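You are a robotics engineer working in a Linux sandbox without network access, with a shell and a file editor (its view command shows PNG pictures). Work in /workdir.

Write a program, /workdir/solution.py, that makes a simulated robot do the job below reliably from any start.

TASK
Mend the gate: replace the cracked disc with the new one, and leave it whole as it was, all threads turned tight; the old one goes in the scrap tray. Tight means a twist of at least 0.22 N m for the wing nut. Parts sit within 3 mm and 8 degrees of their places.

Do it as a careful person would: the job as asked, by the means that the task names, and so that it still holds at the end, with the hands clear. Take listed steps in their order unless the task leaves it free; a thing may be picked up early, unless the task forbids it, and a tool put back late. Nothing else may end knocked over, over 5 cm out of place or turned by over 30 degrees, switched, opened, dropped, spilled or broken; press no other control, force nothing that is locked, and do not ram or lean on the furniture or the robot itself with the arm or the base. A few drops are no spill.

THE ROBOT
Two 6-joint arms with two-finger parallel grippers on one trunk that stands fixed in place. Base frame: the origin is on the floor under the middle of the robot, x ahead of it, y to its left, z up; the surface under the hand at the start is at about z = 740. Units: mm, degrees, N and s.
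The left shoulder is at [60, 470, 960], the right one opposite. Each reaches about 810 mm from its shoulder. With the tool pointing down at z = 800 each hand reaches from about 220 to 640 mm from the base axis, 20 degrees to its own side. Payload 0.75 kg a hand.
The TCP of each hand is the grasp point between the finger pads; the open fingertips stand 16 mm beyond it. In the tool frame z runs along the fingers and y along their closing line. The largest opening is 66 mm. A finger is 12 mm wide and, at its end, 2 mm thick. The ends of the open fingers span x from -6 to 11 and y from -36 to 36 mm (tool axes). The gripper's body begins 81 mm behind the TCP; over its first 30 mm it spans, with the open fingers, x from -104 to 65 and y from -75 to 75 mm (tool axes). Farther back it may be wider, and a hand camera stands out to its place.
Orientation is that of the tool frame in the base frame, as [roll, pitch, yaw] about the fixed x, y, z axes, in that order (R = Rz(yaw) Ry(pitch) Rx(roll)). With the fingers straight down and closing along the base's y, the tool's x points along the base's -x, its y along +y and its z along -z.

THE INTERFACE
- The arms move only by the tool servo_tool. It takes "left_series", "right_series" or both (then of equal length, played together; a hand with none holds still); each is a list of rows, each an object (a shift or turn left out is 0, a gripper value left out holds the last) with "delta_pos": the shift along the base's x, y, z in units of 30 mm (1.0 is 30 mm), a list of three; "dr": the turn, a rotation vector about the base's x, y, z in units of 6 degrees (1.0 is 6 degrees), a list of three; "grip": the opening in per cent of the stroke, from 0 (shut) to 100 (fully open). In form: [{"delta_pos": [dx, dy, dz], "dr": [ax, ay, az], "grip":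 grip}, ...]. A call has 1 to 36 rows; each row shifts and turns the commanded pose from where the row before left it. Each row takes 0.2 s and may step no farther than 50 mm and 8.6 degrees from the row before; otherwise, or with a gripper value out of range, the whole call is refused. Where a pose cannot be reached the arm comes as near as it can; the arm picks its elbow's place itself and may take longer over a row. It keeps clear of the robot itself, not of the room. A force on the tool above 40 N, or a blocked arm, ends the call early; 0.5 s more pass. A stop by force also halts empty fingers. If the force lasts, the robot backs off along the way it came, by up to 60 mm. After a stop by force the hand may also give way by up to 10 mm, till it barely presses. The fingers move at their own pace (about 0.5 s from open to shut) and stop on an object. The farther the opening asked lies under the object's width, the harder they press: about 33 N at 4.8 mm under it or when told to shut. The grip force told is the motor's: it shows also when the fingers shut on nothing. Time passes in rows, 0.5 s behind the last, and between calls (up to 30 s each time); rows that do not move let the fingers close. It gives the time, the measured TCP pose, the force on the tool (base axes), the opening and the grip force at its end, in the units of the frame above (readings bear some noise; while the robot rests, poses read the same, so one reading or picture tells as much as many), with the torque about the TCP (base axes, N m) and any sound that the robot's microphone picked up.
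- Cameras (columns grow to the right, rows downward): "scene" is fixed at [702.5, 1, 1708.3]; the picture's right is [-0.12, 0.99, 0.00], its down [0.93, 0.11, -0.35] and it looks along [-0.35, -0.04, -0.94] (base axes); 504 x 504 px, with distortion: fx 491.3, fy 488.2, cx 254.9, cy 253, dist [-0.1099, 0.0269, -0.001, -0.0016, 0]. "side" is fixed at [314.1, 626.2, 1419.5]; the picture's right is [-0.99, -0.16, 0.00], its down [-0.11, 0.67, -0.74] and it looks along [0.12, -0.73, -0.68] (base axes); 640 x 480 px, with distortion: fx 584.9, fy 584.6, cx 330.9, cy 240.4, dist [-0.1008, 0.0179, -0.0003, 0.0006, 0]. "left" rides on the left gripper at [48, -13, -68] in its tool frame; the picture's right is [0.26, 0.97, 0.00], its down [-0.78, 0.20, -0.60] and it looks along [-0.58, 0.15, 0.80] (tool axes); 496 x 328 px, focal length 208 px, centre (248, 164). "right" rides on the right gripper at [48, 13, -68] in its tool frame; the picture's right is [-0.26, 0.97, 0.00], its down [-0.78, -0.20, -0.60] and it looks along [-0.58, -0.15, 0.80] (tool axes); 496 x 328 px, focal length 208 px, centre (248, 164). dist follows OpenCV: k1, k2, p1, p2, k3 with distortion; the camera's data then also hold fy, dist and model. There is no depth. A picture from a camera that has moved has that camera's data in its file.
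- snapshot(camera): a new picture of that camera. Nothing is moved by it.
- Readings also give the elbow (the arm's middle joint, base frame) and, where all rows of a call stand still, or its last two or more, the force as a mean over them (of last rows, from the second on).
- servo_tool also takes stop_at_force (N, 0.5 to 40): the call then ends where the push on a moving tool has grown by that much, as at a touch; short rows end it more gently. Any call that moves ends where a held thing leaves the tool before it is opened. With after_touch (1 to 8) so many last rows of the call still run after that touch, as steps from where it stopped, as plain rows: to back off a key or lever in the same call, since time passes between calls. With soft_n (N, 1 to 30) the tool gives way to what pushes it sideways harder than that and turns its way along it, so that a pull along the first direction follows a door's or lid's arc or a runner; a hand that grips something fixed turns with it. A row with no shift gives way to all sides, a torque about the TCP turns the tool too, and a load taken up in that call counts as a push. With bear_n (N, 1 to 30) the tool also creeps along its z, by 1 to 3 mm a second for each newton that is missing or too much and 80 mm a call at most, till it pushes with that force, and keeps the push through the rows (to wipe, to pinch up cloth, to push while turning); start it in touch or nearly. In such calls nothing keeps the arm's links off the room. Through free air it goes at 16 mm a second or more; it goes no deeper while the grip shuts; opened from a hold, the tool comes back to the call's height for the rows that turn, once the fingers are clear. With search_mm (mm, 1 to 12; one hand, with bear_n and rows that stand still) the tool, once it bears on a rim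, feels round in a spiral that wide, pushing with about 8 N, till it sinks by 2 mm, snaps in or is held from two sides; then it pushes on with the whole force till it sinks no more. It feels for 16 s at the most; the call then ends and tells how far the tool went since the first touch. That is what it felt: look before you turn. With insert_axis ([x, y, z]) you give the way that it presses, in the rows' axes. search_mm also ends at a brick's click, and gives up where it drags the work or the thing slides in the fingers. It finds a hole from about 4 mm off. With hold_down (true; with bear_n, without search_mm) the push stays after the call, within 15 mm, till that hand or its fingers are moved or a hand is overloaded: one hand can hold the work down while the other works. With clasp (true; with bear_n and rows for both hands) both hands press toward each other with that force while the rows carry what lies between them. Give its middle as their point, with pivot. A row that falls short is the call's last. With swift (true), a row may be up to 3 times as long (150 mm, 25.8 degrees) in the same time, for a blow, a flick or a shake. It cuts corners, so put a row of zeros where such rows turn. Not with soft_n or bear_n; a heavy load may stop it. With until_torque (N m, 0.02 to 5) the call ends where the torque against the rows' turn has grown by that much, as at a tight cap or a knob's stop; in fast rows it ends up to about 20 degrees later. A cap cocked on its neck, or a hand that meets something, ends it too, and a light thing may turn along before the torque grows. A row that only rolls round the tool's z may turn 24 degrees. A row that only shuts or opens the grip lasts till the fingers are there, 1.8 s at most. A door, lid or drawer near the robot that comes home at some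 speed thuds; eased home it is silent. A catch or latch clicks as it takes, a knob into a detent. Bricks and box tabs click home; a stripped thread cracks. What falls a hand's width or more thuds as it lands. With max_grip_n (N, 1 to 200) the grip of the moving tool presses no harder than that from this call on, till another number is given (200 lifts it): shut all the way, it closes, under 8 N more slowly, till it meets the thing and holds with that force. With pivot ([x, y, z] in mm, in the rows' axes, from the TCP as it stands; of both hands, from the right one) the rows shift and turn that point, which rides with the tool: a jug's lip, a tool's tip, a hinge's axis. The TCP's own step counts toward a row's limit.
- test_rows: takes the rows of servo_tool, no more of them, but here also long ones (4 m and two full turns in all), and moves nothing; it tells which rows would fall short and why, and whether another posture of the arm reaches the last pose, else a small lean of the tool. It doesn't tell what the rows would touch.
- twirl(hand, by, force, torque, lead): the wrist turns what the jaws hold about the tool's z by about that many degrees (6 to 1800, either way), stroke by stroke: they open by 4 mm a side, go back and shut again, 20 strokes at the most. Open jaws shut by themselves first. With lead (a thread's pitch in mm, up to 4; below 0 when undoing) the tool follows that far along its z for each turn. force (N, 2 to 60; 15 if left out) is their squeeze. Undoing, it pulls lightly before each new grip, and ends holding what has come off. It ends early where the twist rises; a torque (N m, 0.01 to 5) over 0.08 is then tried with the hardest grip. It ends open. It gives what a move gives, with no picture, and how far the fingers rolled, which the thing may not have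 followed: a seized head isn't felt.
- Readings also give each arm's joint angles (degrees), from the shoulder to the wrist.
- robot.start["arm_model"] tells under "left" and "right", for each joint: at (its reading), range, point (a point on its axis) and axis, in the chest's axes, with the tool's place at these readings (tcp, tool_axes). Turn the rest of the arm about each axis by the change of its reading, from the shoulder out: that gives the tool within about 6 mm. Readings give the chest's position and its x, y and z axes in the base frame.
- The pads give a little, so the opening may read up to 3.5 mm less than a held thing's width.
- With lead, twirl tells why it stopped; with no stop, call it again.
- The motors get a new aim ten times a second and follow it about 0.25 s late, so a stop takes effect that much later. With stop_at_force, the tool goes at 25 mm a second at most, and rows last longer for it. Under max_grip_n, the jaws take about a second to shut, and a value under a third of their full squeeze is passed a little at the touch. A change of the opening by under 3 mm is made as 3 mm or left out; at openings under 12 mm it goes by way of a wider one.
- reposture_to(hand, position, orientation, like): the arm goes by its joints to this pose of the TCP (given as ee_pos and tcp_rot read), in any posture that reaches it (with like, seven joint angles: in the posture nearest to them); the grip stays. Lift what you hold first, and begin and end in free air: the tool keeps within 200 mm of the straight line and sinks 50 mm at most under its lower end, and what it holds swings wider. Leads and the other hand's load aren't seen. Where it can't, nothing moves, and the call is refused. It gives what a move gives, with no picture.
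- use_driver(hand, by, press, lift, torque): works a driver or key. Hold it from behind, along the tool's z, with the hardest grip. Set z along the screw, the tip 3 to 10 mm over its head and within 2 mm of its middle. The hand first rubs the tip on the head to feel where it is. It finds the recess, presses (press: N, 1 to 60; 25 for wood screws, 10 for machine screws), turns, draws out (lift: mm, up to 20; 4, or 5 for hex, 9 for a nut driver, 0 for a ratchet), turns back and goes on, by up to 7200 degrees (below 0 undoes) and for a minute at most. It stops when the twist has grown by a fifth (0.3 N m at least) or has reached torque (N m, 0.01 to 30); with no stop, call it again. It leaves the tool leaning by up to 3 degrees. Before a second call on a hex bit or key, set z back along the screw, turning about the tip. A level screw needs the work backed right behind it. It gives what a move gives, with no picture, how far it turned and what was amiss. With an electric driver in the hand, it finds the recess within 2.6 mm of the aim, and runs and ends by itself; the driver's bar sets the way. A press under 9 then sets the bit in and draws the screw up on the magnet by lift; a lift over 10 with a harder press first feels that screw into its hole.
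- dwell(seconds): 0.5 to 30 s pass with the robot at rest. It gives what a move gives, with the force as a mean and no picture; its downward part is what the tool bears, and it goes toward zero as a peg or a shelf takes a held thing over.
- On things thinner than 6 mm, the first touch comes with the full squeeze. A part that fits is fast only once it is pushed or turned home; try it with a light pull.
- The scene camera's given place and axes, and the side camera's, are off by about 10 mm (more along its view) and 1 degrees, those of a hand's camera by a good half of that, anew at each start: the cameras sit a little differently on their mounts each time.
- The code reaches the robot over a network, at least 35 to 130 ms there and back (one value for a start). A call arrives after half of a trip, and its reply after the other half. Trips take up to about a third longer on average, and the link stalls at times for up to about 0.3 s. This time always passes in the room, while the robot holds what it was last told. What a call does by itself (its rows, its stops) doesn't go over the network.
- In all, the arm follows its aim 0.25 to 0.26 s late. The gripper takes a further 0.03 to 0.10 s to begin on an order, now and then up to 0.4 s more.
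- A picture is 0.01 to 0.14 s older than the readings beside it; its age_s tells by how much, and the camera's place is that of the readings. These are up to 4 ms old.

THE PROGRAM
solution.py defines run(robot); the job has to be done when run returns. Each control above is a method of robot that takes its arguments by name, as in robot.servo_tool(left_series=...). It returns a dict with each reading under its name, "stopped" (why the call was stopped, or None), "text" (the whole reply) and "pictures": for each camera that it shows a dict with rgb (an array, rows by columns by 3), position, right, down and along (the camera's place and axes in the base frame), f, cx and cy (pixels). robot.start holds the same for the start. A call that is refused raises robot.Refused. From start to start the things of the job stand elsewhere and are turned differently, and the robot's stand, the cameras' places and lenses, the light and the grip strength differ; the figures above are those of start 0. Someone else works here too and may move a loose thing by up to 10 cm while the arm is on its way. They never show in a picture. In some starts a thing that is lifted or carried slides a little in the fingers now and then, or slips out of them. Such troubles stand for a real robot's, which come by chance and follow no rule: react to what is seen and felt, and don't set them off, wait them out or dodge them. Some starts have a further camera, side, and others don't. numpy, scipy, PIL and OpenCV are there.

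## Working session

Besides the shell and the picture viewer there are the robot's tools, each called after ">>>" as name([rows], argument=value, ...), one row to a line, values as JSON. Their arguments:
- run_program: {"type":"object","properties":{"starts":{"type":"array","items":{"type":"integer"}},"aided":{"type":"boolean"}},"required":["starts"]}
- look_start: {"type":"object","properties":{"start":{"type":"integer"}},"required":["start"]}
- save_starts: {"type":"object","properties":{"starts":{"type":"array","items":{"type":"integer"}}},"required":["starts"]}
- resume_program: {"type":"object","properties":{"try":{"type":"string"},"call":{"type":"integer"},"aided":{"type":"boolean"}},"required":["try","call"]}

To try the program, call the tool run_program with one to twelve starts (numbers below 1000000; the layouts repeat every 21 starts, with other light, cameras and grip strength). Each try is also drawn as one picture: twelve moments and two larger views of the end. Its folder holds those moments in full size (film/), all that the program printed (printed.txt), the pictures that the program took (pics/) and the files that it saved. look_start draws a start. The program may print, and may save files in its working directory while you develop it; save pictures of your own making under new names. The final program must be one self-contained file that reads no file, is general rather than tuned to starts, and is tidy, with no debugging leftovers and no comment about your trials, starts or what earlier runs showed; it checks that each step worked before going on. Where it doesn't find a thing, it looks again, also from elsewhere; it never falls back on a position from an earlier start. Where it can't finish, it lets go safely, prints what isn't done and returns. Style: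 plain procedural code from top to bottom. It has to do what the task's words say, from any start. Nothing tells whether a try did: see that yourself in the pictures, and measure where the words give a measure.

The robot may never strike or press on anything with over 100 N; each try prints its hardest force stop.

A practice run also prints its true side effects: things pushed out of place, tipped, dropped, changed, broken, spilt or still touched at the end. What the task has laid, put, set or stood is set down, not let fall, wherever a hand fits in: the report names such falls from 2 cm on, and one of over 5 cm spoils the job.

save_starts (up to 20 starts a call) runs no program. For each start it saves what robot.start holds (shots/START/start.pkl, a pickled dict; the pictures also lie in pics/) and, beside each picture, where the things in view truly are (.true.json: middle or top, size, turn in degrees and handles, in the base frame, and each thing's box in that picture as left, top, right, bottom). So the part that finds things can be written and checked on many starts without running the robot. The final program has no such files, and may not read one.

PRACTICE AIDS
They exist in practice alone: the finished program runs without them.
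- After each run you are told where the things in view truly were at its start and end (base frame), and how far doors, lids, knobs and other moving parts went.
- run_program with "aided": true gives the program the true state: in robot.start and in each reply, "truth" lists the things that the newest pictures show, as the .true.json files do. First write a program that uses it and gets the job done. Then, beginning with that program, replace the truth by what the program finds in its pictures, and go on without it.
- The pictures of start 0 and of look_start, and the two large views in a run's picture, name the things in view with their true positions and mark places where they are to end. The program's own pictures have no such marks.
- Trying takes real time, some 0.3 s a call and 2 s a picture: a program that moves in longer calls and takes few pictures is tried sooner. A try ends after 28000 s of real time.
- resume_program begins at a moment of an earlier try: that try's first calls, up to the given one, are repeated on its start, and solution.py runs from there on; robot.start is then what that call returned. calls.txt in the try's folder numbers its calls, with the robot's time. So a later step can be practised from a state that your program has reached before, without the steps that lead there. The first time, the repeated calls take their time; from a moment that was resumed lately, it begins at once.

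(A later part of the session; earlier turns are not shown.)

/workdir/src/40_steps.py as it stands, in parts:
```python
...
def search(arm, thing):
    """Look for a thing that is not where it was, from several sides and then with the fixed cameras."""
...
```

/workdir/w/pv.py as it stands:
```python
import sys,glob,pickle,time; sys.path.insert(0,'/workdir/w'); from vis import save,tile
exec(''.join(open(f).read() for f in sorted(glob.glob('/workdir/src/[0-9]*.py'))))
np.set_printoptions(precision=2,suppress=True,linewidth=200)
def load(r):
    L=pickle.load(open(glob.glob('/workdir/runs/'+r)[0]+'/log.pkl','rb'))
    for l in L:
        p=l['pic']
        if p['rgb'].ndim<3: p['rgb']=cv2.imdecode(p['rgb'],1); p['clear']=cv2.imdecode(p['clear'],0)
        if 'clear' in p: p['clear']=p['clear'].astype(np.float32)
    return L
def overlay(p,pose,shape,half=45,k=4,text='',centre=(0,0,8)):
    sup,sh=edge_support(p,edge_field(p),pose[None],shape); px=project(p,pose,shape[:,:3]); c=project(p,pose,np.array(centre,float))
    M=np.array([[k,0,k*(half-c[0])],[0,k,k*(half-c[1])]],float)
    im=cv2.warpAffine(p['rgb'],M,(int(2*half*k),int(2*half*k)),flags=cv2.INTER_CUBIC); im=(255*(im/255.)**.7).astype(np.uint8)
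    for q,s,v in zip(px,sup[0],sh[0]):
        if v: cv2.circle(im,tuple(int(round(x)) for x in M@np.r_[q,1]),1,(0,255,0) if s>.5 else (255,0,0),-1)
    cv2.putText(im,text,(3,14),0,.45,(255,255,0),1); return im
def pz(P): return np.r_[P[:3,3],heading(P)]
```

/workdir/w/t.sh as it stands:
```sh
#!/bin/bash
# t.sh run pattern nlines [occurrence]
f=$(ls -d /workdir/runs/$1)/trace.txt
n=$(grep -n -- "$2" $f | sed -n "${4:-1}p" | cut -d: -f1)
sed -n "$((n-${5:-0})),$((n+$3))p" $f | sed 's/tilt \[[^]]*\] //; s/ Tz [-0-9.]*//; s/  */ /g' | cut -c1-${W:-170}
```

```bash
cd /workdir; python w/sum.py 030; W=200 w/t.sh 030_start32 "== thread_on" 22 3 10; W=170 w/t.sh 030_start59 "FAIL" 34 1 14
```

```text
030_start17 creep max 10 end 6 yaw 4 tries [1, 1, 1] NO 14 
030_start28 creep max 13 end 9 yaw 2 tries [1, 1, 1] NO 13 disc:search@272
030_start32 creep max 10 end 6 yaw 1 tries [1, 1, 1] NO 7 nut:search@388
030_start38 creep max 22 end 8 yaw 2 tries [1, 1, 1] NO 15 
030_start39 creep max 12 end 3 yaw 1 tries [1, 1, 2] NO 6 
030_start59 creep max 9 end 8 yaw 2 tries [] NO 36 disc:search@296 disc:search@319 disc:search@342 disc:search@365 disc:search@388 disc:search@411
 watch 77 + (0, 100, 100) [371.4 -120.9 -94.7] TW 369 -122 740 y-95 t0
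 spot wing nut q1.51 [82.8 48.3 0.0 10.3 0.0] T 83 48 0 y-170 t0
== take right wing nut 
 452 #375 settle r [85.1 47.3 25.7] yaw -170 gap 29.7 Fz -0.4 
 watch 78 + (0, 87, 87) [371.6 -121.0 -94.7] TW 369 -122 740 y-95 t0
 spot wing nut q1.66 [82.8 48.4 0.0 10.4 0.0] T 83 48 0 y-170 t0
 457 #379 settle r [83.7 48.7 1.8] yaw -170 gap 29.7 Fz -0.9 
 watch 79 + (0, 65, 65) [372.3 -120.3 -94.7] TW 369 -122 740 y-95 t0
 spot wing nut q1.43 [83.0 47.9 0.0 10.3 0.0] T 83 48 0 y-170 t0
 458 #381 grip r [83.2 49.4 3.7] yaw -170 gap 12.9 Fz -0.1 
== thread_on right
== line_up right
 464 #385 travel r [-0.5 -0.5 43.3] yaw -142 gap 12.9 Fz -1.1 part [-0.8 -0.7 39.6 37.8 0.4]
 watch 80 + (0, 120, 120) [371.8 -120.8 -94.5] TW 369 -122 740 y-95 t0 q1.19/1.21 at [-1.1 0.1 39.8 37.6 0.3] T -1 -0 40 y-143 t0
 469 #391 settle r [-0.4 0.4 36.9] yaw -142 gap 12.9 Fz -0.7 part [-0.7 0.0 33.4 38.0 0.4]
 watch 81 + (0, 114, 114) [371.7 -120.8 -94.5] TW 369 -122 740 y-95 t0 q1.15/1.16 at [-0.6 -0.1 34.0 38.1 0.4] T -0 -0 34 y-142 t1
 471 #393 glide r [-0.6 1.8 31.7] yaw -142 gap 12.9 Fz 7.9 part [-0.9 1.4 28.3 37.6 2.0]
 watch 82 + (0, 111, 111) [371.6 -120.9 -94.5] TW 369 -122 740 y-95 t0 q1.23/1.23 at [-1.0 1.3 28.5 37.6 2.0] T -0 1 28 y-143 t2
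 473 #395 glide r [-1.0 1.7 31.6] yaw -142 gap 12.9 Fz 11.9 part [-1.4 1.3 28.5 37.8 2.7]
 watch 83 + (0, 111, 112) [371.7 -120.8 -94.5] TW 369 -122 740 y-95 t0 q1.23/1.23 at [-1.4 1.2 28.5 37.6 2.7] T -1 1 28 y-143 t3
 476 #397 glide r [-1.1 1.7 31.4] yaw -142 gap 12.9 Fz 14.8 part [-1.6 1.3 28.3 37.9 3.5]
 watch 84 + (0, 111, 111) [371.8 -120.8 -94.5] TW 369 -122 740 y-95 t0 q1.16/1.15 at [-1.8 1.1 28.7 37.9 3.5] T -1 1 28 y-142 t3
 478 #399 glide r [-2.1 1.2 29.6] yaw -142 gap 12.9 Fz 16.9 part [-2.8 0.8 26.8 37.8 4.6]
 watch 85 + (0, 109, 109) [371.9 -120.9 -94.5] TW 369 -122 740 y-95 t0 q0.67/0.90 at [-0.5 1.2 24.5 36.8 4.5] T -2 -0 26 y-144 t7
 480 #401 grip r [1.4 -1.3 19.0] yaw -142 gap 30.1 Fz 2.9 
 482 #403 lift r [-0.9 -0.0 46.9] yaw -142 gap 29.7 Fz 0.3 
 watch 86 + (0, 157, 161) [371.3 -120.8 -94.4] TW 369 -123 740 y-95 t0
 spot wing nut q0.47 FAIL [-0.0 0.0 25.0 36.8 0.0] T -32 -4 -20 y34 t132
== search right wing nut
 487 #407 travel r [-2.3 -14.0 96.4] yaw -92 gap 29.7 Fz -1.5 
 watch 87 + (0, 146, 151) [371.4 -120.5 -94.4] TW 369 -123 740 y-95 t0
 scan wing nut q0.95 None T -32 -4 -20 y34 t132
 504 #410 travel r [25.0 -15.9 133.2] yaw -32 gap 29.7 Fz 0.2 
 watch 53 NO (5, 0, 0) [428.5 -31.1 -67.6] TW 429 -31 740 y-68 t0
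 spot new disc q1.82 [-32.6 307.1 -15.8 9.3 0.2] T -30 306 -17 y9 t0
 357 #290 travel l [-50.4 294.0 16.6] yaw -137 gap 19.9 Fz -0.5 
 watch 54 NO (5, 0, 0) [428.5 -31.1 -67.6] TW 429 -31 740 y-68 t0
 spot new disc q1.76 [-32.3 307.2 -16.0 10.1 0.1] T -30 306 -17 y9 t0
 359 #292 grip l [-50.5 294.0 16.6] yaw -137 gap 0.0 Fz -1.6 
 363 #294 glide l [-47.5 296.4 -7.8] yaw -137 gap 0.0 Fz 0.7 
 369 #296 glide l [-88.1 259.0 -10.9] yaw -137 gap 0.0 Fz 2.6 
 373 #299 lift l [-89.6 257.5 18.5] yaw -137 gap 0.0 Fz -1.5 
 374 #300 grip l [-89.4 257.9 18.9] yaw -137 gap 27.0 Fz -0.8 
== make_trip new disc
 plan left way 180 lean -24 cost 11.4 [-72.5 269.7 -16.0 10.1 0.1] -> [25.3 -64.1 0.0 10.1 0.0] False
 377 #302 travel l [-43.5 275.0 36.4] yaw -170 gap 27.0 Fz -0.6 
 watch 55 NO (5, 0, 6) [428.5 -31.1 -67.6] TW 429 -31 740 y-68 t0
 spot new disc q0.22 FAIL [-72.5 269.7 -16.0 10.1 0.1] T -34 303 -17 y10 t0
== search left new disc
 381 #305 travel l [-105.9 253.5 49.6] yaw 163 gap 27.0 Fz -1.4 
 watch 56 NO (45, 13, 101) [428.5 -31.1 -67.6] TW 429 -31 740 y-68 t0
 scan new disc q1.95 [-35.1 303.3 -16.1 10.1 0.0] T -34 303 -17 y10 t0
== make_trip new disc
 plan left way 180 lean -43 cost 23.0 [-35.1 303.3 -16.1 10.1 0.0] -> [-1.5 -66.1 0.0 70.1 0.0] False
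== draw_nearer new disc
 395 #308 travel l [-51.7 287.9 42.1] yaw -137 gap 19.9 Fz 1.1 
 watch 57 NO (5, 0, 0) [428.5 -31.1 -67.6] TW 429 -31 740 y-68 t0
 spot new disc q1.81 [-35.8 304.4 -16.0 9.4 0.1] T -34 303 -17 y10 t0
 398 #311 travel l [-52.4 292.1 15.0] yaw -137 gap 19.9 Fz 0.3 
 watch 58 NO (5, 0, 0) [428.5 -31.1 -67.6] TW 429 -31 740 y-68 t0
 spot new disc q1.78 [-35.5 305.1 -16.7 9.7 0.4] T -34 303 -17 y10 t0
 399 #313 grip l [-51.5 292.6 15.8] yaw -137 gap 0.0 Fz 0.7 
 404 #315 glide l [-49.5 294.4 -7.5] yaw -137 gap 0.0 Fz -0.4 
 410 #317 glide l [-90.8 257.2 -10.8] yaw -137 gap 0.0 Fz -0.5 
 414 #320 lift l [-92.5 255.9 18.7] yaw -138 gap 0.0 Fz -0.9 
 415 #321 grip l [-92.0 256.3 19.4] yaw -138 gap 27.0 Fz -1.3 
== make_trip new disc
 plan left way 180 lean -24 cost 11.4 [-75.7 267.5 -16.7 9.7 0.4] -> [25.3 -64.1 0.0 9.7 0.0] False
 418 #323 travel l [-46.6 272.8 38.9] yaw -171 gap 27.0 Fz -2.4 
 watch 59 NO (5, 9, 11) [428.5 -31.1 -67.6] TW 429 -31 740 y-68 t0
 spot new disc q0.21 FAIL [-75.7 267.5 -16.7 9.7 0.4] T -36 301 -17 y10 t0
== search left new disc
 422 #326 travel l [-106.8 257.3 54.2] yaw 163 gap 27.0 Fz 0.4 
 watch 60 NO (45, 22, 136) [428.5 -31.1 -67.6] TW 429 -31 740 y-68 t0
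 scan new disc q1.52 [-38.4 300.8 -16.0 -1.0 0.0] T -36 301 -17 y10 t0
== make_trip new disc
 plan None
== draw_nearer new disc
 435 #329 travel l [-54.6 281.7 41.0] yaw -137 gap 19.9 Fz -1.2 
 watch 61 NO (5, 0, 0) [428.5 -31.1 -67.6] TW 429 -31 740 y-68 t0
 spot new disc q1.77 [-38.5 302.1 -16.1 9.5 0.2] T -36 301 -17 y10 t0
 438 #332 travel l [-55.7 289.7 19.8] yaw -137 gap 19.9 Fz -1.5 
```

```bash
cd /workdir/w; cat > j2.py <<'E'
import re,glob,sys,numpy as np
R={}
for r in sorted(glob.glob('/workdir/runs/%s*/trace.txt'%sys.argv[1])):
    part=None; seq=None; L=open(r).read().split('\n'); on=False
    for l in L:
        m=re.match(r'== make_trip (.*)',l)
        if m: part=m[1].split()[-1]; on=False
        if l.startswith('== line_up'): on=True; seq=[]; R.setdefault(part,[]).append((r.split('/')[-2],seq)); g=False
        if not on: continue
        m=re.match(r'\s*\d+ #\d+ (\w+).*Fz (\S+)',l)
        if m: g=m[1]=='glide'; F=float(m[2])
        if m and m[1] in('grip','lift'): seq.append(m[1]); on=False
        m=re.search(r'at \[(.*)\] T',l)
        if m:
            v=np.array(m[1].split(),float)
            if not g: seq[:]=[(v,F)]
            else: seq.append((v,F))
for k in R:
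    print(k,len(R[k])); d=[];e=[]
    for name,seq in R[k]:
        if len(seq)<3: continue
        d.append(seq[1][0][:2]-seq[0][0][:2])
        if seq[1][0][2]<26.6: e.append(np.hypot(*seq[1][0][:2])); continue
        print('  ',name[:3],name[9:],' | '.join(s if isinstance(s,str) else '%.1f %.1f z%.1f t%.0f F%.0f'%(*s[0][:3],s[0][4],s[1]) for s in seq[:5]),'...',seq[-1])
    print(' drift mean',np.mean(d,0).round(2),'sd',np.std(d,0).round(2),'in at once',len(e),np.quantile(e,[.5,.9,1]).round(1))
E
python j2.py "0[23][790]" | cut -c1-200
```

```text
disc 19
   027 27 -0.4 0.2 z34.8 t0 F0 | -0.8 1.6 z28.6 t3 F6 | -0.4 1.5 z27.9 t2 F6 | -0.5 1.7 z28.5 t3 F8 | -0.3 -0.3 z24.1 t7 F3 ... lift
   027 30 0.2 0.1 z32.8 t2 F0 | -0.6 1.4 z27.9 t1 F7 | 1.0 0.9 z24.8 t1 F1 | 0.4 0.6 z18.7 t2 F3 | 1.0 0.5 z7.0 t0 F-0 ... grip
   027 33 -0.3 -0.4 z32.7 t0 F-1 | -1.1 -1.6 z28.8 t6 F6 | -0.1 -0.2 z23.7 t4 F0 | -0.3 -0.4 z11.8 t2 F0 | 0.2 -0.3 z0.9 t1 F1 ... grip
   027 34 -0.3 0.8 z35.3 t0 F-2 | -0.3 2.2 z29.0 t1 F7 | 0.0 2.4 z28.3 t1 F4 | -0.5 -0.2 z27.0 t10 F2 | -0.4 -0.9 z15.4 t0 F-0 ... grip
   029 17 -0.4 -0.5 z32.7 t1 F-1 | -1.8 -0.7 z29.0 t3 F5 | -0.5 -0.1 z28.5 t7 F2 | -0.4 0.2 z20.8 t0 F-2 | 0.0 -0.3 z8.7 t0 F-2 ... grip
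   030 32 -0.5 0.0 z32.4 t2 F-0 | -0.6 0.1 z27.7 t4 F6 | 0.1 0.1 z21.4 t0 F-1 | 0.8 -0.2 z11.8 t2 F0 | -0.3 -0.3 z1.7 t0 F-1 ... grip
 drift mean [0.04 0.17] sd [0.61 0.67] in at once 13 [0.8 1.  1.1]
spacer 18
   027 33 -0.1 -0.8 z34.6 t1 F-2 | -0.9 -2.0 z28.4 t3 F10 | 0.5 -0.2 z22.4 t0 F-0 | -0.5 0.7 z14.3 t1 F0 | -0.1 -0.9 z4.7 t0 F-2 ... grip
   027 36 0.5 0.0 z33.6 t0 F0 | 1.5 0.3 z28.3 t1 F8 | -0.6 0.1 z22.4 t1 F0 | 0.9 0.1 z14.1 t0 F-1 | 0.2 -0.6 z5.0 t1 F-1 ... grip
   027 37 -0.4 0.4 z33.6 t0 F1 | -1.2 0.8 z28.5 t1 F8 | 0.1 -0.2 z23.3 t1 F1 | -0.6 0.4 z15.9 t2 F2 | -1.4 0.7 z9.4 t0 F-2 ... grip
   030 28 -0.6 -0.1 z33.9 t1 F1 | -0.9 0.4 z26.6 t1 F1 | 0.2 -0.4 z14.9 t2 F-1 | -0.0 0.6 z3.4 t0 F0 | grip ... grip
 drift mean [-0.28  0.06] sd [0.6  0.57] in at once 14 [0.7 0.9 1.1]
nut 24
   027 28 -0.5 -0.4 z34.4 t0 F2 | -1.7 1.0 z28.7 t2 F6 | -1.6 1.4 z28.5 t2 F9 | -1.5 1.4 z28.5 t2 F8 | -1.6 1.7 z28.5 t2 F10 ... lift
   027 28 0.8 -1.5 z32.0 t1 F2 | -0.9 1.0 z28.8 t2 F3 | -1.5 1.0 z28.5 t2 F10 | -1.7 1.4 z28.7 t3 F11 | -1.6 1.5 z28.5 t3 F13 ... lift
   027 28 1.0 -1.9 z32.8 t1 F1 | -0.4 -0.0 z27.2 t2 F1 | -0.0 0.4 z24.6 t2 F6 | grip ... grip
   027 30 0.0 -0.1 z34.7 t0 F1 | -1.6 1.8 z28.2 t1 F1 | -1.4 1.9 z27.8 t1 F2 | -1.4 1.8 z27.9 t1 F8 | -1.5 1.7 z27.9 t1 F10 ... lift
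   027 30 1.2 -0.7 z33.7 t0 F3 | 0.3 1.9 z28.7 t1 F3 | 0.7 2.8 z28.0 t1 F11 | 0.2 3.2 z28.1 t1 F11 | lift ... lift
   027 30 1.1 -1.8 z34.3 t0 F2 | -0.8 1.0 z28.9 t1 F3 | -1.0 2.0 z28.7 t1 F10 | -1.3 2.3 z28.6 t1 F13 | -1.6 2.6 z28.7 t2 F12 ... lift
   027 30 1.6 -3.0 z35.0 t1 F2 | 0.5 -0.6 z28.3 t0 F3 | 0.2 0.5 z24.3 t1 F8 | grip ... grip
   027 35 0.1 0.4 z34.6 t0 F0 | 0.4 0.7 z27.0 t2 F2 | 0.3 0.4 z24.4 t2 F6 | grip ... grip
   027 38 -0.5 -0.1 z31.2 t1 F-1 | -0.2 0.5 z27.1 t2 F1 | 0.7 0.6 z24.6 t2 F9 | grip ... grip
   029 17 -0.0 -0.5 z35.0 t1 F-3 | -1.8 0.3 z26.8 t1 F7 | -1.3 0.5 z26.7 t1 F9 | 1.5 1.0 z28.1 t0 F-2 | 0.2 0.3 z24.5 t1 F4 ... grip
   029 36 0.3 -0.6 z33.8 t1 F-2 | -0.1 -0.4 z27.4 t2 F0 | 0.5 0.5 z24.3 t3 F10 | grip ... grip
   030 32 -0.6 -0.1 z34.0 t0 F-1 | -1.0 1.3 z28.5 t2 F8 | -1.4 1.2 z28.5 t3 F12 | -1.8 1.1 z28.7 t4 F15 | -0.5 1.2 z24.5 t4 F17 ... grip
   030 39 0.2 0.8 z33.4 t1 F-0 | 2.8 2.8 z27.0 t2 F9 | lift ... lift
   030 39 -0.8 -1.5 z32.6 t0 F0 | -0.4 -0.0 z28.0 t1 F10 | 0.9 0.8 z23.7 t2 F6 | grip ... grip
 drift mean [-0.28  0.98] sd [1. 1.] in at once 10 [0.5 0.8 1.1]
```

```bash
cd /workdir/w; cat > j3.py <<'E'
from pv import *
rows=[]
for r in sorted(glob.glob('/workdir/runs/0[23][790]*/dr.pkl')):
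    D=pickle.load(open(r,'rb')); o=[]
    for j in (0,1,2,3,4):
        for sg in (1,-1):
            x=[(d['a1'][j]-d['goal'][j])*sg for d in D if d['caller']=='glide' and d['hand']==D[5]['hand'] and (d['goal'][j]-d['a0'][j])*sg>[.2,.4,.4,.3,.4][j] and abs(d['lead'][j]*sg-1)<(.6 if j!=1 else 1.2) and d['F'][2]<4]
            o.append(np.median(x) if len(x)>2 else np.nan)
    rows.append(o); print(r.split('/')[-2].ljust(12),D[5]['hand'][0],np.array(o))
print(np.nanmean(rows,0),np.nanstd(rows,0))
E
python j3.py
```

```text
027_start27  l [  nan   nan  0.18 -0.19  0.09  0.06 -0.01   nan  0.08  0.06]
027_start28  r [  nan   nan -0.26  0.25  0.09 -0.08 -0.03   nan  0.1   0.01]
027_start30  r [  nan   nan  0.34 -0.15 -0.02  0.04   nan  0.04  0.    0.07]
027_start33  l [ 0.03   nan -0.13  0.12 -0.13  0.11   nan -0.01  0.   -0.03]
027_start34  l [  nan   nan  0.16 -0.08 -0.02 -0.05  0.05   nan  0.02 -0.  ]
027_start35  l [  nan   nan  0.06 -0.05 -0.12  0.05   nan -0.02 -0.01  0.01]
027_start36  l [  nan -0.04 -0.08  0.1   0.03  0.02 -0.     nan  0.07  0.06]
027_start37  r [  nan   nan  0.03 -0.03  0.03 -0.02   nan   nan -0.05 -0.02]
027_start38  l [   nan    nan -12.1   -0.19  -0.08  -0.01   0.04    nan  -0.02   0.07]
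027_start39  l [  nan   nan -0.01  0.05  0.07 -0.05   nan   nan -0.    0.02]
029_start17  l [-0.04   nan  0.01  0.21  0.01 -0.01  0.05 -0.04 -0.05  0.04]
029_start36  l [ 0.     nan  0.09  0.28  0.03 -0.03 -0.07   nan -0.06  0.01]
029_start38  l [  nan   nan  0.15 -0.02  0.04 -0.05  0.06   nan  0.03  0.02]
030_start17  l [  nan   nan  0.05 -0.06  0.03  0.06   nan   nan -0.03  0.03]
030_start28  r [  nan   nan  0.01 -0.03 -0.09  0.11   nan  0.01  0.01 -0.06]
030_start32  r [  nan   nan  0.08 -0.06  0.02  0.01   nan   nan -0.    0.08]
030_start38  l [  nan   nan -0.01  0.09  0.02 -0.06 -0.02 -0.   -0.04  0.03]
030_start39  l [  nan   nan  0.05 -0.27 -0.1   0.01   nan   nan -0.03 -0.01]
030_start59  l [  nan   nan -0.12 -0.    0.07 -0.     nan   nan -0.04  0.05]
[-0.   -0.04 -0.61 -0.   -0.    0.01  0.01 -0.   -0.    0.02] [0.03 0.   2.71 0.15 0.07 0.05 0.04 0.02 0.04 0.04]
```

```bash
cd /workdir/w; cat > j4.py <<'E'
from pv import *
for r in sys.argv[1:]:
    D=pickle.load(open('/workdir/runs/%s/dr.pkl'%r,'rb')); print(r)
    n=[i for i,d in enumerate(D) if d['part']=='wing nut']; k=max(i for i in n if D[i]['caller']=='travel'); 
    tr=[i for i in n if D[i]['caller']=='travel'][1]
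    for d in D[tr:tr+9]:
        if d['part']: print(' ',d['call'],d['n'],'want',(d['goal']-d['a0'])[:5],'err',(d['a1']-d['goal'])[:5],'l0',d['l0'][:5].round(1),'F',d['F'][2])
E
python j4.py 027_start30 027_start28 030_start32 030_start39 | cut -c1-170
```

```text
027_start30
  393 8 want [  7.55  10.9  -26.03  -0.1   15.07] err [-0.19  1.   -1.71 -0.13  1.16] l0 [ 1.2  0.   0.7 -0.7 -0.8] F 0.1
  396 3 want [ 0.17  0.    1.8   0.09 -1.84] err [-0.18  0.14 -1.44  0.1   0.92] l0 [ 0.9  0.1  2.5  0.1 -3.7] F 2.5
  397 2 want [ 0.18  0.    1.17 -0.1  -0.68] err [-0.07 -0.02 -0.31 -0.08  0.13] l0 [ 2.5 -0.   4.   0.2 -4.8] F 1.3
  398 1 want [ 0.07  0.    0.34  0.08 -0.17] err [-0.09  0.08 -0.31  0.03  0.18] l0 [ 2.6  0.   2.6 -0.4 -2.6] F 1.3
  399 1 want [ 0.09  0.    0.   -0.03  0.16] err [-0.06 -0.05  0.3   0.05 -0.12] l0 [ 2.8 -0.1  2.7  0.8 -2.8] F 0.3
  400 1 want [ 0.06  0.    0.   -0.05 -0.23] err [-0.07 -0.02 -0.19 -0.05  0.51] l0 [ 2.5 -0.   1.4 -0.9  1.5] F 0.7
  401 1 want [ 0.07  0.    0.    0.05 -0.26] err [-0.06  0.12 -0.24  0.14  0.2 ] l0 [ 2.6 -0.   1.8 -0.6 -3.1] F 0.7
  403 5 want [ 0.07  0.    2.18 -0.18 -2.84] err [-0.09 -0.01 -0.84  0.26  0.51] l0 [ 2.5 -0.1  2.3 -0.1 -2.8] F 0.8
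  405 5 want [ 0.09  0.    1.01 -0.22 -0.53] err [-0.02 -0.35 -0.24 -0.09 -0.19] l0 [ 1.7 -0.1  2.8 -3.  -3.1] F 2.1
027_start28
  416 8 want [  7.62  10.35 -24.05  -0.05  14.1 ] err [ 0.14  0.27 -0.68 -0.03  0.34] l0 [-1.  -0.   0.4  0.7 -0.3] F 1.3
  419 3 want [-0.18  0.    2.14  0.23 -2.44] err [ 0.18  0.01 -1.03 -0.15  0.91] l0 [-0.7  0.   1.2  0.8 -2. ] F 1.3
  420 2 want [-0.18  0.    1.01  0.15 -0.89] err [ 0.07 -0.08 -0.04 -0.04  0.09] l0 [-2.5  0.   3.1  2.2 -4.8] F 1.6
  422 5 want [-0.    0.    2.21  0.   -3.21] err [-0.03 -0.22 -0.55  0.02  0.47] l0 [-2.6  0.1  2.1  2.3 -2.4] F 5.7
  424 5 want [-0.06  0.    1.15 -0.04 -1.03] err [ 0.04 -0.12 -0.92  0.04  0.72] l0 [-0.8  0.2  2.2  0.8 -2.9] F 8.6
  426 5 want [-0.02  0.    1.33 -0.05 -1.23] err [ 0.01 -0.02 -1.29  0.05  1.21] l0 [-1.3  0.3  3.4 -1.3 -4.5] F 7.5
  428 6 want [-0.01  0.    1.52 -0.04 -1.56] err [ 0.01 -0.18 -1.17  0.02  1.09] l0 [-1.4  0.3  4.2 -1.7 -6.5] F 10.4
  430 2 want [ 0.    0.   -1.23  0.    1.8 ] err [-0.04 -0.01 -1.19 -0.    0.64] l0 [-1.5  0.5  3.9 -1.7 -6. ] F 0.5
  431 3 want [ 0.04  0.    1.4  -0.03 -0.03] err [ 0.11 -0.02 -0.55 -0.03  0.1 ] l0 [-0.7  0.5  1.5 -1.  -1.7] F 1.3
030_start32
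  384 9 want [  9.82   4.77 -14.01   0.17   9.33] err [-0.02  0.27 -0.24  0.25 -0.02] l0 [-0.4  0.  -0.4 -0.2  0.6] F 1.3
  387 2 want [ 0.05  0.    1.3  -0.29 -1.71] err [ 0.1  -0.02 -0.25  0.1   0.21] l0 [ 1.  -0.1 -0.2 -1.5 -0. ] F -0.2
  388 1 want [-0.1   0.    0.   -0.1   0.19] err [-0.01  0.    0.15  0.07  0.2 ] l0 [ 0.2 -0.   1.5 -1.8 -1.9] F -0.2
  389 1 want [ 0.01  0.    0.   -0.07 -0.42] err [ 0.03 -0.04  0.13 -0.27  0.03] l0 [-0.9 -0.   1.2 -2.3  0.2] F 0.9
  390 1 want [-0.03  0.    0.    0.27 -0.2 ] err [ 0.01 -0.01  0.06  0.13 -0.3 ] l0 [-0.5 -0.   0.9  0.  -1.1] F -0.3
  391 1 want [-0.01  0.    0.   -0.13  0.22] err [ 0.03  0.    0.06  0.02 -0.25] l0 [-1.1 -0.   0.8 -0.   0.1] F -0.7
  393 5 want [ 0.02  0.    2.21 -0.05 -3.44] err [-0.12 -0.49 -0.05  0.    0.2 ] l0 [-1.3 -0.   0.7 -1.2  2. ] F 7.9
  395 4 want [ 0.08  0.    1.16  0.   -1.31] err [-0.04 -0.47 -0.22 -0.06  0.11] l0 [ 1.   0.4  1.1 -1.  -1.8] F 11.9
  397 5 want [ 0.02  0.    1.38  0.05 -1.56] err [ 0.   -0.48 -0.38 -0.1   0.32] l0 [ 1.3  0.8  1.6 -0.4 -2. ] F 14.8
030_start39
  351 8 want [ -5.25  10.1  -24.43   0.12  14.27] err [ 0.12  0.22 -0.11  0.21 -0.  ] l0 [-0.9  0.  -0.1  0.3  0. ] F 0.4
  354 3 want [-0.27  0.    1.65 -0.02 -2.08] err [ 0.22 -0.06 -0.1  -0.16 -0.04] l0 [-0.8 -0.  -0.1  0.9 -0. ] F 0.2
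  355 1 want [-0.22  0.    0.    0.16  0.23] err [ 0.11  0.07  0.2   0.1  -0.06] l0 [-2.8  0.   1.2  1.  -0.8] F -2.5
  356 1 want [-0.11  0.    0.   -0.1  -0.29] err [ 0.05 -0.04  0.06 -0.11  0.23] l0 [-2.9 -0.   0.8  0.3  1.3] F -1.5
  357 1 want [-0.05  0.    0.    0.11 -0.3 ] err [ 0.04  0.01 -0.02 -0.15 -0.1 ] l0 [-2.4  0.   0.7 -0.1 -2. ] F -0.4
  359 4 want [-0.05  0.    2.04  0.13 -3.1 ] err [ 0.03 -0.11 -0.72  0.13  0.6 ] l0 [-2.3  0.   0.7  2.2 -1.6] F 8.8
  361 2 want [-0.    0.   -1.55 -0.    2.35] err [-0.03 -0.21  0.09  0.01 -0.37] l0 [-1.3  0.1  2.5  0.  -3.5] F -1.0
  362 2 want [ 0.05  0.    0.52 -0.14  1.12] err [ 0.12  0.01 -0.25 -0.08  0.12] l0 [-0.7  0.3 -1.2 -0.1  2.5] F 0.4
  363 1 want [-0.12  0.    0.    0.08  0.25] err [ 0.13  0.05  0.09 -0.05  0.12] l0 [ 0.   0.3  1.5 -0.4  0.5] F 0.6
```

```bash
cd /workdir && wc -l src/*.py && cat src/10_base.py
```

```text
  317 src/10_base.py
  222 src/20_vision.py
  163 src/30_parts.py
  126 src/35_survey.py
  170 src/38_plan.py
  439 src/40_steps.py
  100 src/50_job.py
   12 src/x1.py
   41 src/x10.py
   16 src/x11.py
    1 src/x12.py
   10 src/x13.py
   17 src/x2.py
   21 src/x3.py
   22 src/x4.py
   40 src/x5.py
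   14 src/x6.py
   25 src/x7.py
   46 src/x8.py
   44 src/x9.py
  103 src/x_common.py
 1949 total
"""Replace the cracked entrance disc on the hive panel. Lengths are in mm, angles in degrees."""
from types import SimpleNamespace

import cv2
import numpy as np
from scipy.spatial.transform import Rotation

HANDS = ("left", "right")
JOINTS = [0, 1, 3, 4, 5, 6]
SAG = np.array([0.0, -1.46, -0.35, 0.0, 0.0, 0.0])  # of each joint, the shoulder's at 500 mm reach
PLAY = np.array([0.12, 1.2, 0.48, 0.13, 0.24, 0.15])  # half the dead band, likewise
STIFFNESS = np.array([1.5, 3.0, 2.5, 0.3, 0.6, 0.3])  # N m per degree
RANGE = np.array([[-170, -100, 15, -170, -100, -168], [170, 65.8, 175, 170, 120, 168]])  # that each joint is kept in
TABLE_Z = 740.0
PANEL_Z = 757.0
STUD_TOP = 29.0  # above the panel
TIP = np.array([0.0, 0.0, 16.0])  # the end of the fingers, in the tool's frame
WRIST = np.array([0.0, 0.0, -200.0])
FINGER = ([(-1.4, -0.2, 16), (6.1, -0.2, 16), (8.3, 2, 16), (17, 20.5, -27), (17, 150, -27), (-40, 150, -60),
           (-29, 4, -60), (-12, -0.2, -14)],  # two outlines that cover a shut finger for the hand's camera
          [(-12, -0.2, -14), (20, 4.5, -39), (22.5, 4.5, -44), (21.5, 4.5, -48), (16, 4.5, -54), (-29, 4, -60)])
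S = SimpleNamespace()


class Trouble(Exception):
    """A step that could not be done."""


class Slipped(Exception):
    """The held part has left the fingers."""


# ---------------------------------------------------------------- frames

def frame(rotation=np.eye(3), place=(0, 0, 0)):
    pose = np.eye(4)
    pose[:3, :3], pose[:3, 3] = rotation, place
    return pose


def frames(rotations, places):
    poses = np.tile(np.eye(4), (len(places), 1, 1))
    poses[:, :3, :3], poses[:, :3, 3] = rotations, places
    return poses


def rot(vector):
    return Rotation.from_rotvec(vector, degrees=True).as_matrix()


def flat(x, y, z, yaw=0.0):
    return frame(rot([0, 0, yaw]), (x, y, z))


def inv(pose):
    return np.linalg.inv(pose)


def carry(pose, points):
    return np.asarray(points, float) @ pose[:3, :3].T + pose[:3, 3]


def carry_all(poses, points):
    return points @ poses[:, :3, :3].transpose(0, 2, 1) + poses[:, None, :3, 3]


def raised(pose, height):
    return flat(0, 0, height) @ pose


def heading(pose):
    return np.degrees(np.arctan2(pose[..., 1, 0], pose[..., 0, 0]))


def wrap(angle, period=360.0):
    return (angle + period / 2) % period - period / 2


def offset(start, goal):
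    """The shift and the turn that lead from one pose to another."""
    turn = Rotation.from_matrix(goal[:3, :3] @ start[:3, :3].T).as_rotvec(degrees=True)
    return np.r_[goal[:3, 3] - start[:3, 3], turn]


def nudge(step):
    return frame(rot(step[3:6]), step[:3])


def upright(x, y, z, yaw):
    """The tool pointing down, its camera side towards the heading yaw."""
    return flat(x, y, z, yaw) @ frame(rot([180, 0, 0]))


# ---------------------------------------------------------------- arm model

def forward(arm, angles):
    """Tool pose and Jacobian (per degree) at these joint angles."""
    pose, axes, points = arm.chest, [], []
    for axis, point, turn, angle in zip(arm.axes, arm.points, arm.axes * (angles - arm.at)[:, None], angles):
        axes.append(pose[:3, :3] @ axis)
        points.append(carry(pose, point))
        spin = cv2.Rodrigues(np.radians(turn))[0]
        pose = pose @ frame(spin, point - spin @ point)
    pose = pose @ arm.tool
    return pose, np.vstack([np.radians(np.cross(axes, pose[:3, 3] - points)).T, np.transpose(axes)])


def solve(arm, pose, angles, point=TIP, kept=(), bounded=True):
    """Joint angles near the given ones that put the tool at the pose.

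    The kept joints stay still and all within their range; where that hinders, the tool leans about the point."""
    weights = np.array([1, 1, 0.02 if 2 in kept else 1, 0.15, 0.15, 0.15, 1, 1, 0.1, 1, 1, 1])
    for _ in range(60):
        here, jacobian = forward(arm, angles)
        jacobian[:3] += np.cross(np.radians(jacobian[3:].T), here[:3, :3] @ point).T
        excess = (np.clip(angles, *(RANGE + bend(arm))) - angles) if bounded else np.zeros(6)
        jacobian = np.vstack([jacobian, np.diag(excess != 0)]) * weights[:, None]
        jacobian[:, kept] = 0
        miss = np.r_[offset(here @ frame(place=point), pose @ frame(place=point)), excess]
        step = np.linalg.solve(jacobian.T @ jacobian + 1e-4 * np.eye(6), jacobian.T @ (miss * weights))
        angles = angles + step / max(1, np.abs(step).max() / 8)
        if np.abs(step).max() < 0.002:
            break
    return angles


def posture(arm, pose):
    """The elbow-up joint angles for a true tool pose."""
    facing = home(arm, pose)
    swivel, spin = wrap(np.array([180 - facing, heading(pose) - facing])) * arm.side
    return solve(arm, pose, np.array([swivel, 40, 70, 0, 70, spin]))


def home(arm, pose):
    """The tool's heading above this pose at which the wrist is not rolled."""
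    return np.degrees(np.arctan2(*(arm.shoulder - pose[:3, 3])[1::-1]))


def read_pose(reply, hand):
    turn = Rotation.from_euler("xyz", reply[hand + "_tcp_rot"], degrees=True).as_matrix()
    return frame(turn, reply[hand + "_ee_pos"])


def make_arm(hand, start):
    model = start["arm_model"][hand]
    axes = np.array(model["axis"], float)[JOINTS]
    arm = SimpleNamespace(
        hand=hand,
        side=1 if hand == "left" else -1,
        chest=frame(place=start["chest position"]),
        axes=axes / np.linalg.norm(axes, axis=1)[:, None],
        points=np.array(model["point"], float)[JOINTS],
        at=np.array(model["at"], float)[JOINTS],
        tool=frame(Rotation.from_matrix(np.transpose(model["tool_axes"])).as_matrix(), model["tcp"]),
        gap=start[hand + "_finger_gap"],
        part=None,
    )
    down = arm.axes[5] * np.sign(arm.axes[5] @ arm.tool[:3, 2])
    arm.tool[:3, :3] = rot(np.degrees(np.cross(arm.tool[:3, 2], down))) @ arm.tool[:3, :3]
    arm.tool[:3, 3] = arm.points[5] + down * (down @ (arm.tool[:3, 3] - arm.points[5]))
    arm.shoulder = carry(arm.chest, arm.points[1])
    arm.angles = solve(arm, read_pose(start, hand), arm.at, bounded=False)
    arm.aim = arm.angles.copy()
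    arm.span = slice(0, 6) if hand == "left" else slice(6, 12)
    return arm


def bend(arm):
    """By how much the joints truly stand off their readings."""
    return S.state[arm.span]


def joints(arm):
    return arm.angles + bend(arm)


def tool(arm):
    return forward(arm, joints(arm))[0]


def panel():
    """The panel's frame: at the foot of the stud, x towards the row of slots."""
    return flat(S.state[12], S.state[13], PANEL_Z, S.state[14])


def on_panel(pose):
    return inv(panel()) @ pose


# ---------------------------------------------------------------- motion

def note(reply):
    """Take in the readings of a reply."""
    S.reply = reply
    for arm in S.arms:
        angles = np.array(reply[arm.hand + "_joint angles"])[JOINTS]
        arm.angles = solve(arm, read_pose(reply, arm.hand), angles, bounded=False)
        arm.gap = reply[arm.hand + "_finger_gap"]
    return reply


def send(arm, rows, gap=None):
    """Play rows, the fingers going to a new opening meanwhile; False if the rows were cut short."""
    if gap is not None:
        rows[0]["grip"] = gap / 0.66
    for first in range(0, len(rows), 36):
        reply = note(S.robot.servo_tool(**{arm.hand + "_series": rows[first:first + 36]}))
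        stopped = reply["stopped"] or "out of reach" in reply["text"]
        if stopped:
            swing_to(arm, tool(arm))
        if arm.part and arm.gap < arm.width / 2:
            raise Slipped
        if stopped:
            return False
    return True


def rows_to(arm, aim):
    """Rows that take the commanded pose to these joint angles."""
    row = offset(forward(arm, arm.aim)[0], forward(arm, aim)[0])
    parts = int(max(np.linalg.norm(row[:3]) / 48, np.linalg.norm(row[3:]) / 8.4)) + 1
    arm.aim = aim
    return [{"delta_pos": list(row[:3] / 30 / parts), "dr": list(row[3:] / 6 / parts)} for _ in range(parts)]


def aim_for(arm, angles, lead):
    """The aim that holds a true posture; lead, -1 to 1 for each joint, is its place in the dead band."""
    load = np.ones(6)
    load[1] = np.hypot(*(carry(forward(arm, angles)[0], WRIST) - arm.shoulder)[:2]) / 500
    return angles - bend(arm) + (SAG + lead * PLAY) * load


def lead_now(arm):
    middle = aim_for(arm, joints(arm), 0)
    return (arm.aim - middle) / (aim_for(arm, joints(arm), 1) - middle)


def drive(arm, postures, gap=None, insist=1.0):
    """Run through true postures, leading each joint by its dead band, or by more if it has stuck."""
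    rows, last, lead = [], joints(arm), np.clip(lead_now(arm), -insist, insist)
    for angles in postures:
        push = 12 * (angles - last) / np.minimum(PLAY * 2, 0.6)
        ahead = np.clip(lead + push, np.minimum(lead, -1), np.maximum(lead, 1))
        if not rows and abs(ahead[1] - lead[1]) > 0.7:
            rows += rows_to(arm, aim_for(arm, last, ahead))
        rows += rows_to(arm, aim_for(arm, angles, ahead))
        last, lead = angles, ahead
    return send(arm, rows, gap)


def relax(arm, leads=(1, 0, 1, 1, 1, 1)):
    """Aim the shoulder at the middle of its dead band, where it does not creep; the others keep so much lead."""
    send(arm, rows_to(arm, aim_for(arm, joints(arm), np.clip(lead_now(arm), -1, 1) * leads)))


def swing_to(arm, goal):
    """Go by the joints to a pose in free air; this also tells the commanded pose anew."""
    aim = aim_for(arm, posture(arm, goal), 0)
    pose = forward(arm, aim)[0]
    note(S.robot.reposture_to(hand=arm.hand, position=list(pose[:3, 3]), like=list(np.insert(aim, 2, 0.0)),
                              orientation=list(Rotation.from_matrix(pose[:3, :3]).as_euler("xyz", degrees=True))))
    arm.aim = aim


def glide(arm, goal, point=TIP, pace=4.0, level=0.0, tilt=2.0, insist=1.0):
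    """Take a point of the tool along a straight line to where the goal has it.

    The stiff shoulder is spared where that leaves the tool within tilt; a height within level is let be."""
    start, mark = tool(arm), frame(place=point)
    shift, turn = np.split(offset(start @ mark, goal @ mark), 2)
    count = int(max(np.linalg.norm(shift) / pace, np.linalg.norm(turn) / 8)) + 1
    marks = [frame(rot(share * turn) @ start[:3, :3], carry(start, point) + share * shift)
             for share in np.arange(1, count + 1) / count]
    for kept in ((1, 2), (1,), ())[int(abs(shift[2]) >= level):]:
        postures = [joints(arm)]
        for pose in marks:
            postures.append(solve(arm, pose @ inv(mark), postures[-1], point, kept))
            miss = offset(forward(arm, postures[-1])[0] @ mark, pose)
            if kept and (np.linalg.norm(miss[:2]) > 0.5 or np.linalg.norm(miss[3:]) > tilt):
                break
        else:
            break
    drive(arm, postures[1:] + postures[-1:] * (not kept), insist=insist)
    if not kept:
        relax(arm)


def settle(arm, goal, point=TIP, within=0.7, level=2.0, tries=12):
    """Glide until the point is at its place: sideways within so many mm, in height within level."""
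    for attempt in range(tries):
        miss = carry(goal, point) - carry(tool(arm), point)
        ease = 1 + attempt / tries
        if np.hypot(*miss[:2]) < within * ease and abs(miss[2]) < level * ease:
            return True
        glide(arm, goal, point, level=level, insist=2.0 if attempt else 1.0)
    return False


def press(arm, force):
    """Aim the joints so that the tool pushes straight down with about this force."""
    extra = np.degrees(forward(arm, joints(arm))[1][2]) * -force / 1000 / STIFFNESS
    step = (aim_for(arm, joints(arm), np.clip(8 * extra / PLAY, -1, 1)) + extra - arm.aim) / 4
    return send(arm, sum((rows_to(arm, arm.aim + step) for _ in range(4)), []))


def roll(arm, by, pace=23.0):
    """Turn the hand about its own axis, anticlockwise seen from above."""
    count = int(abs(by) / pace) + 1
    axis = -forward(arm, arm.aim)[0][:3, 2]
    arm.aim = arm.aim + np.eye(6)[5] * by * arm.side
    return send(arm, [{"dr": list(axis * by / count / 6)}] * count)


def grip(arm, gap):
    """Set the opening. The panel may be pushed about a little by whatever the fingers do."""
    S.doubt[12:, 12:] += np.diag([2.0, 2.0, 1.5]) ** 2
    send(arm, [{}], gap)
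```

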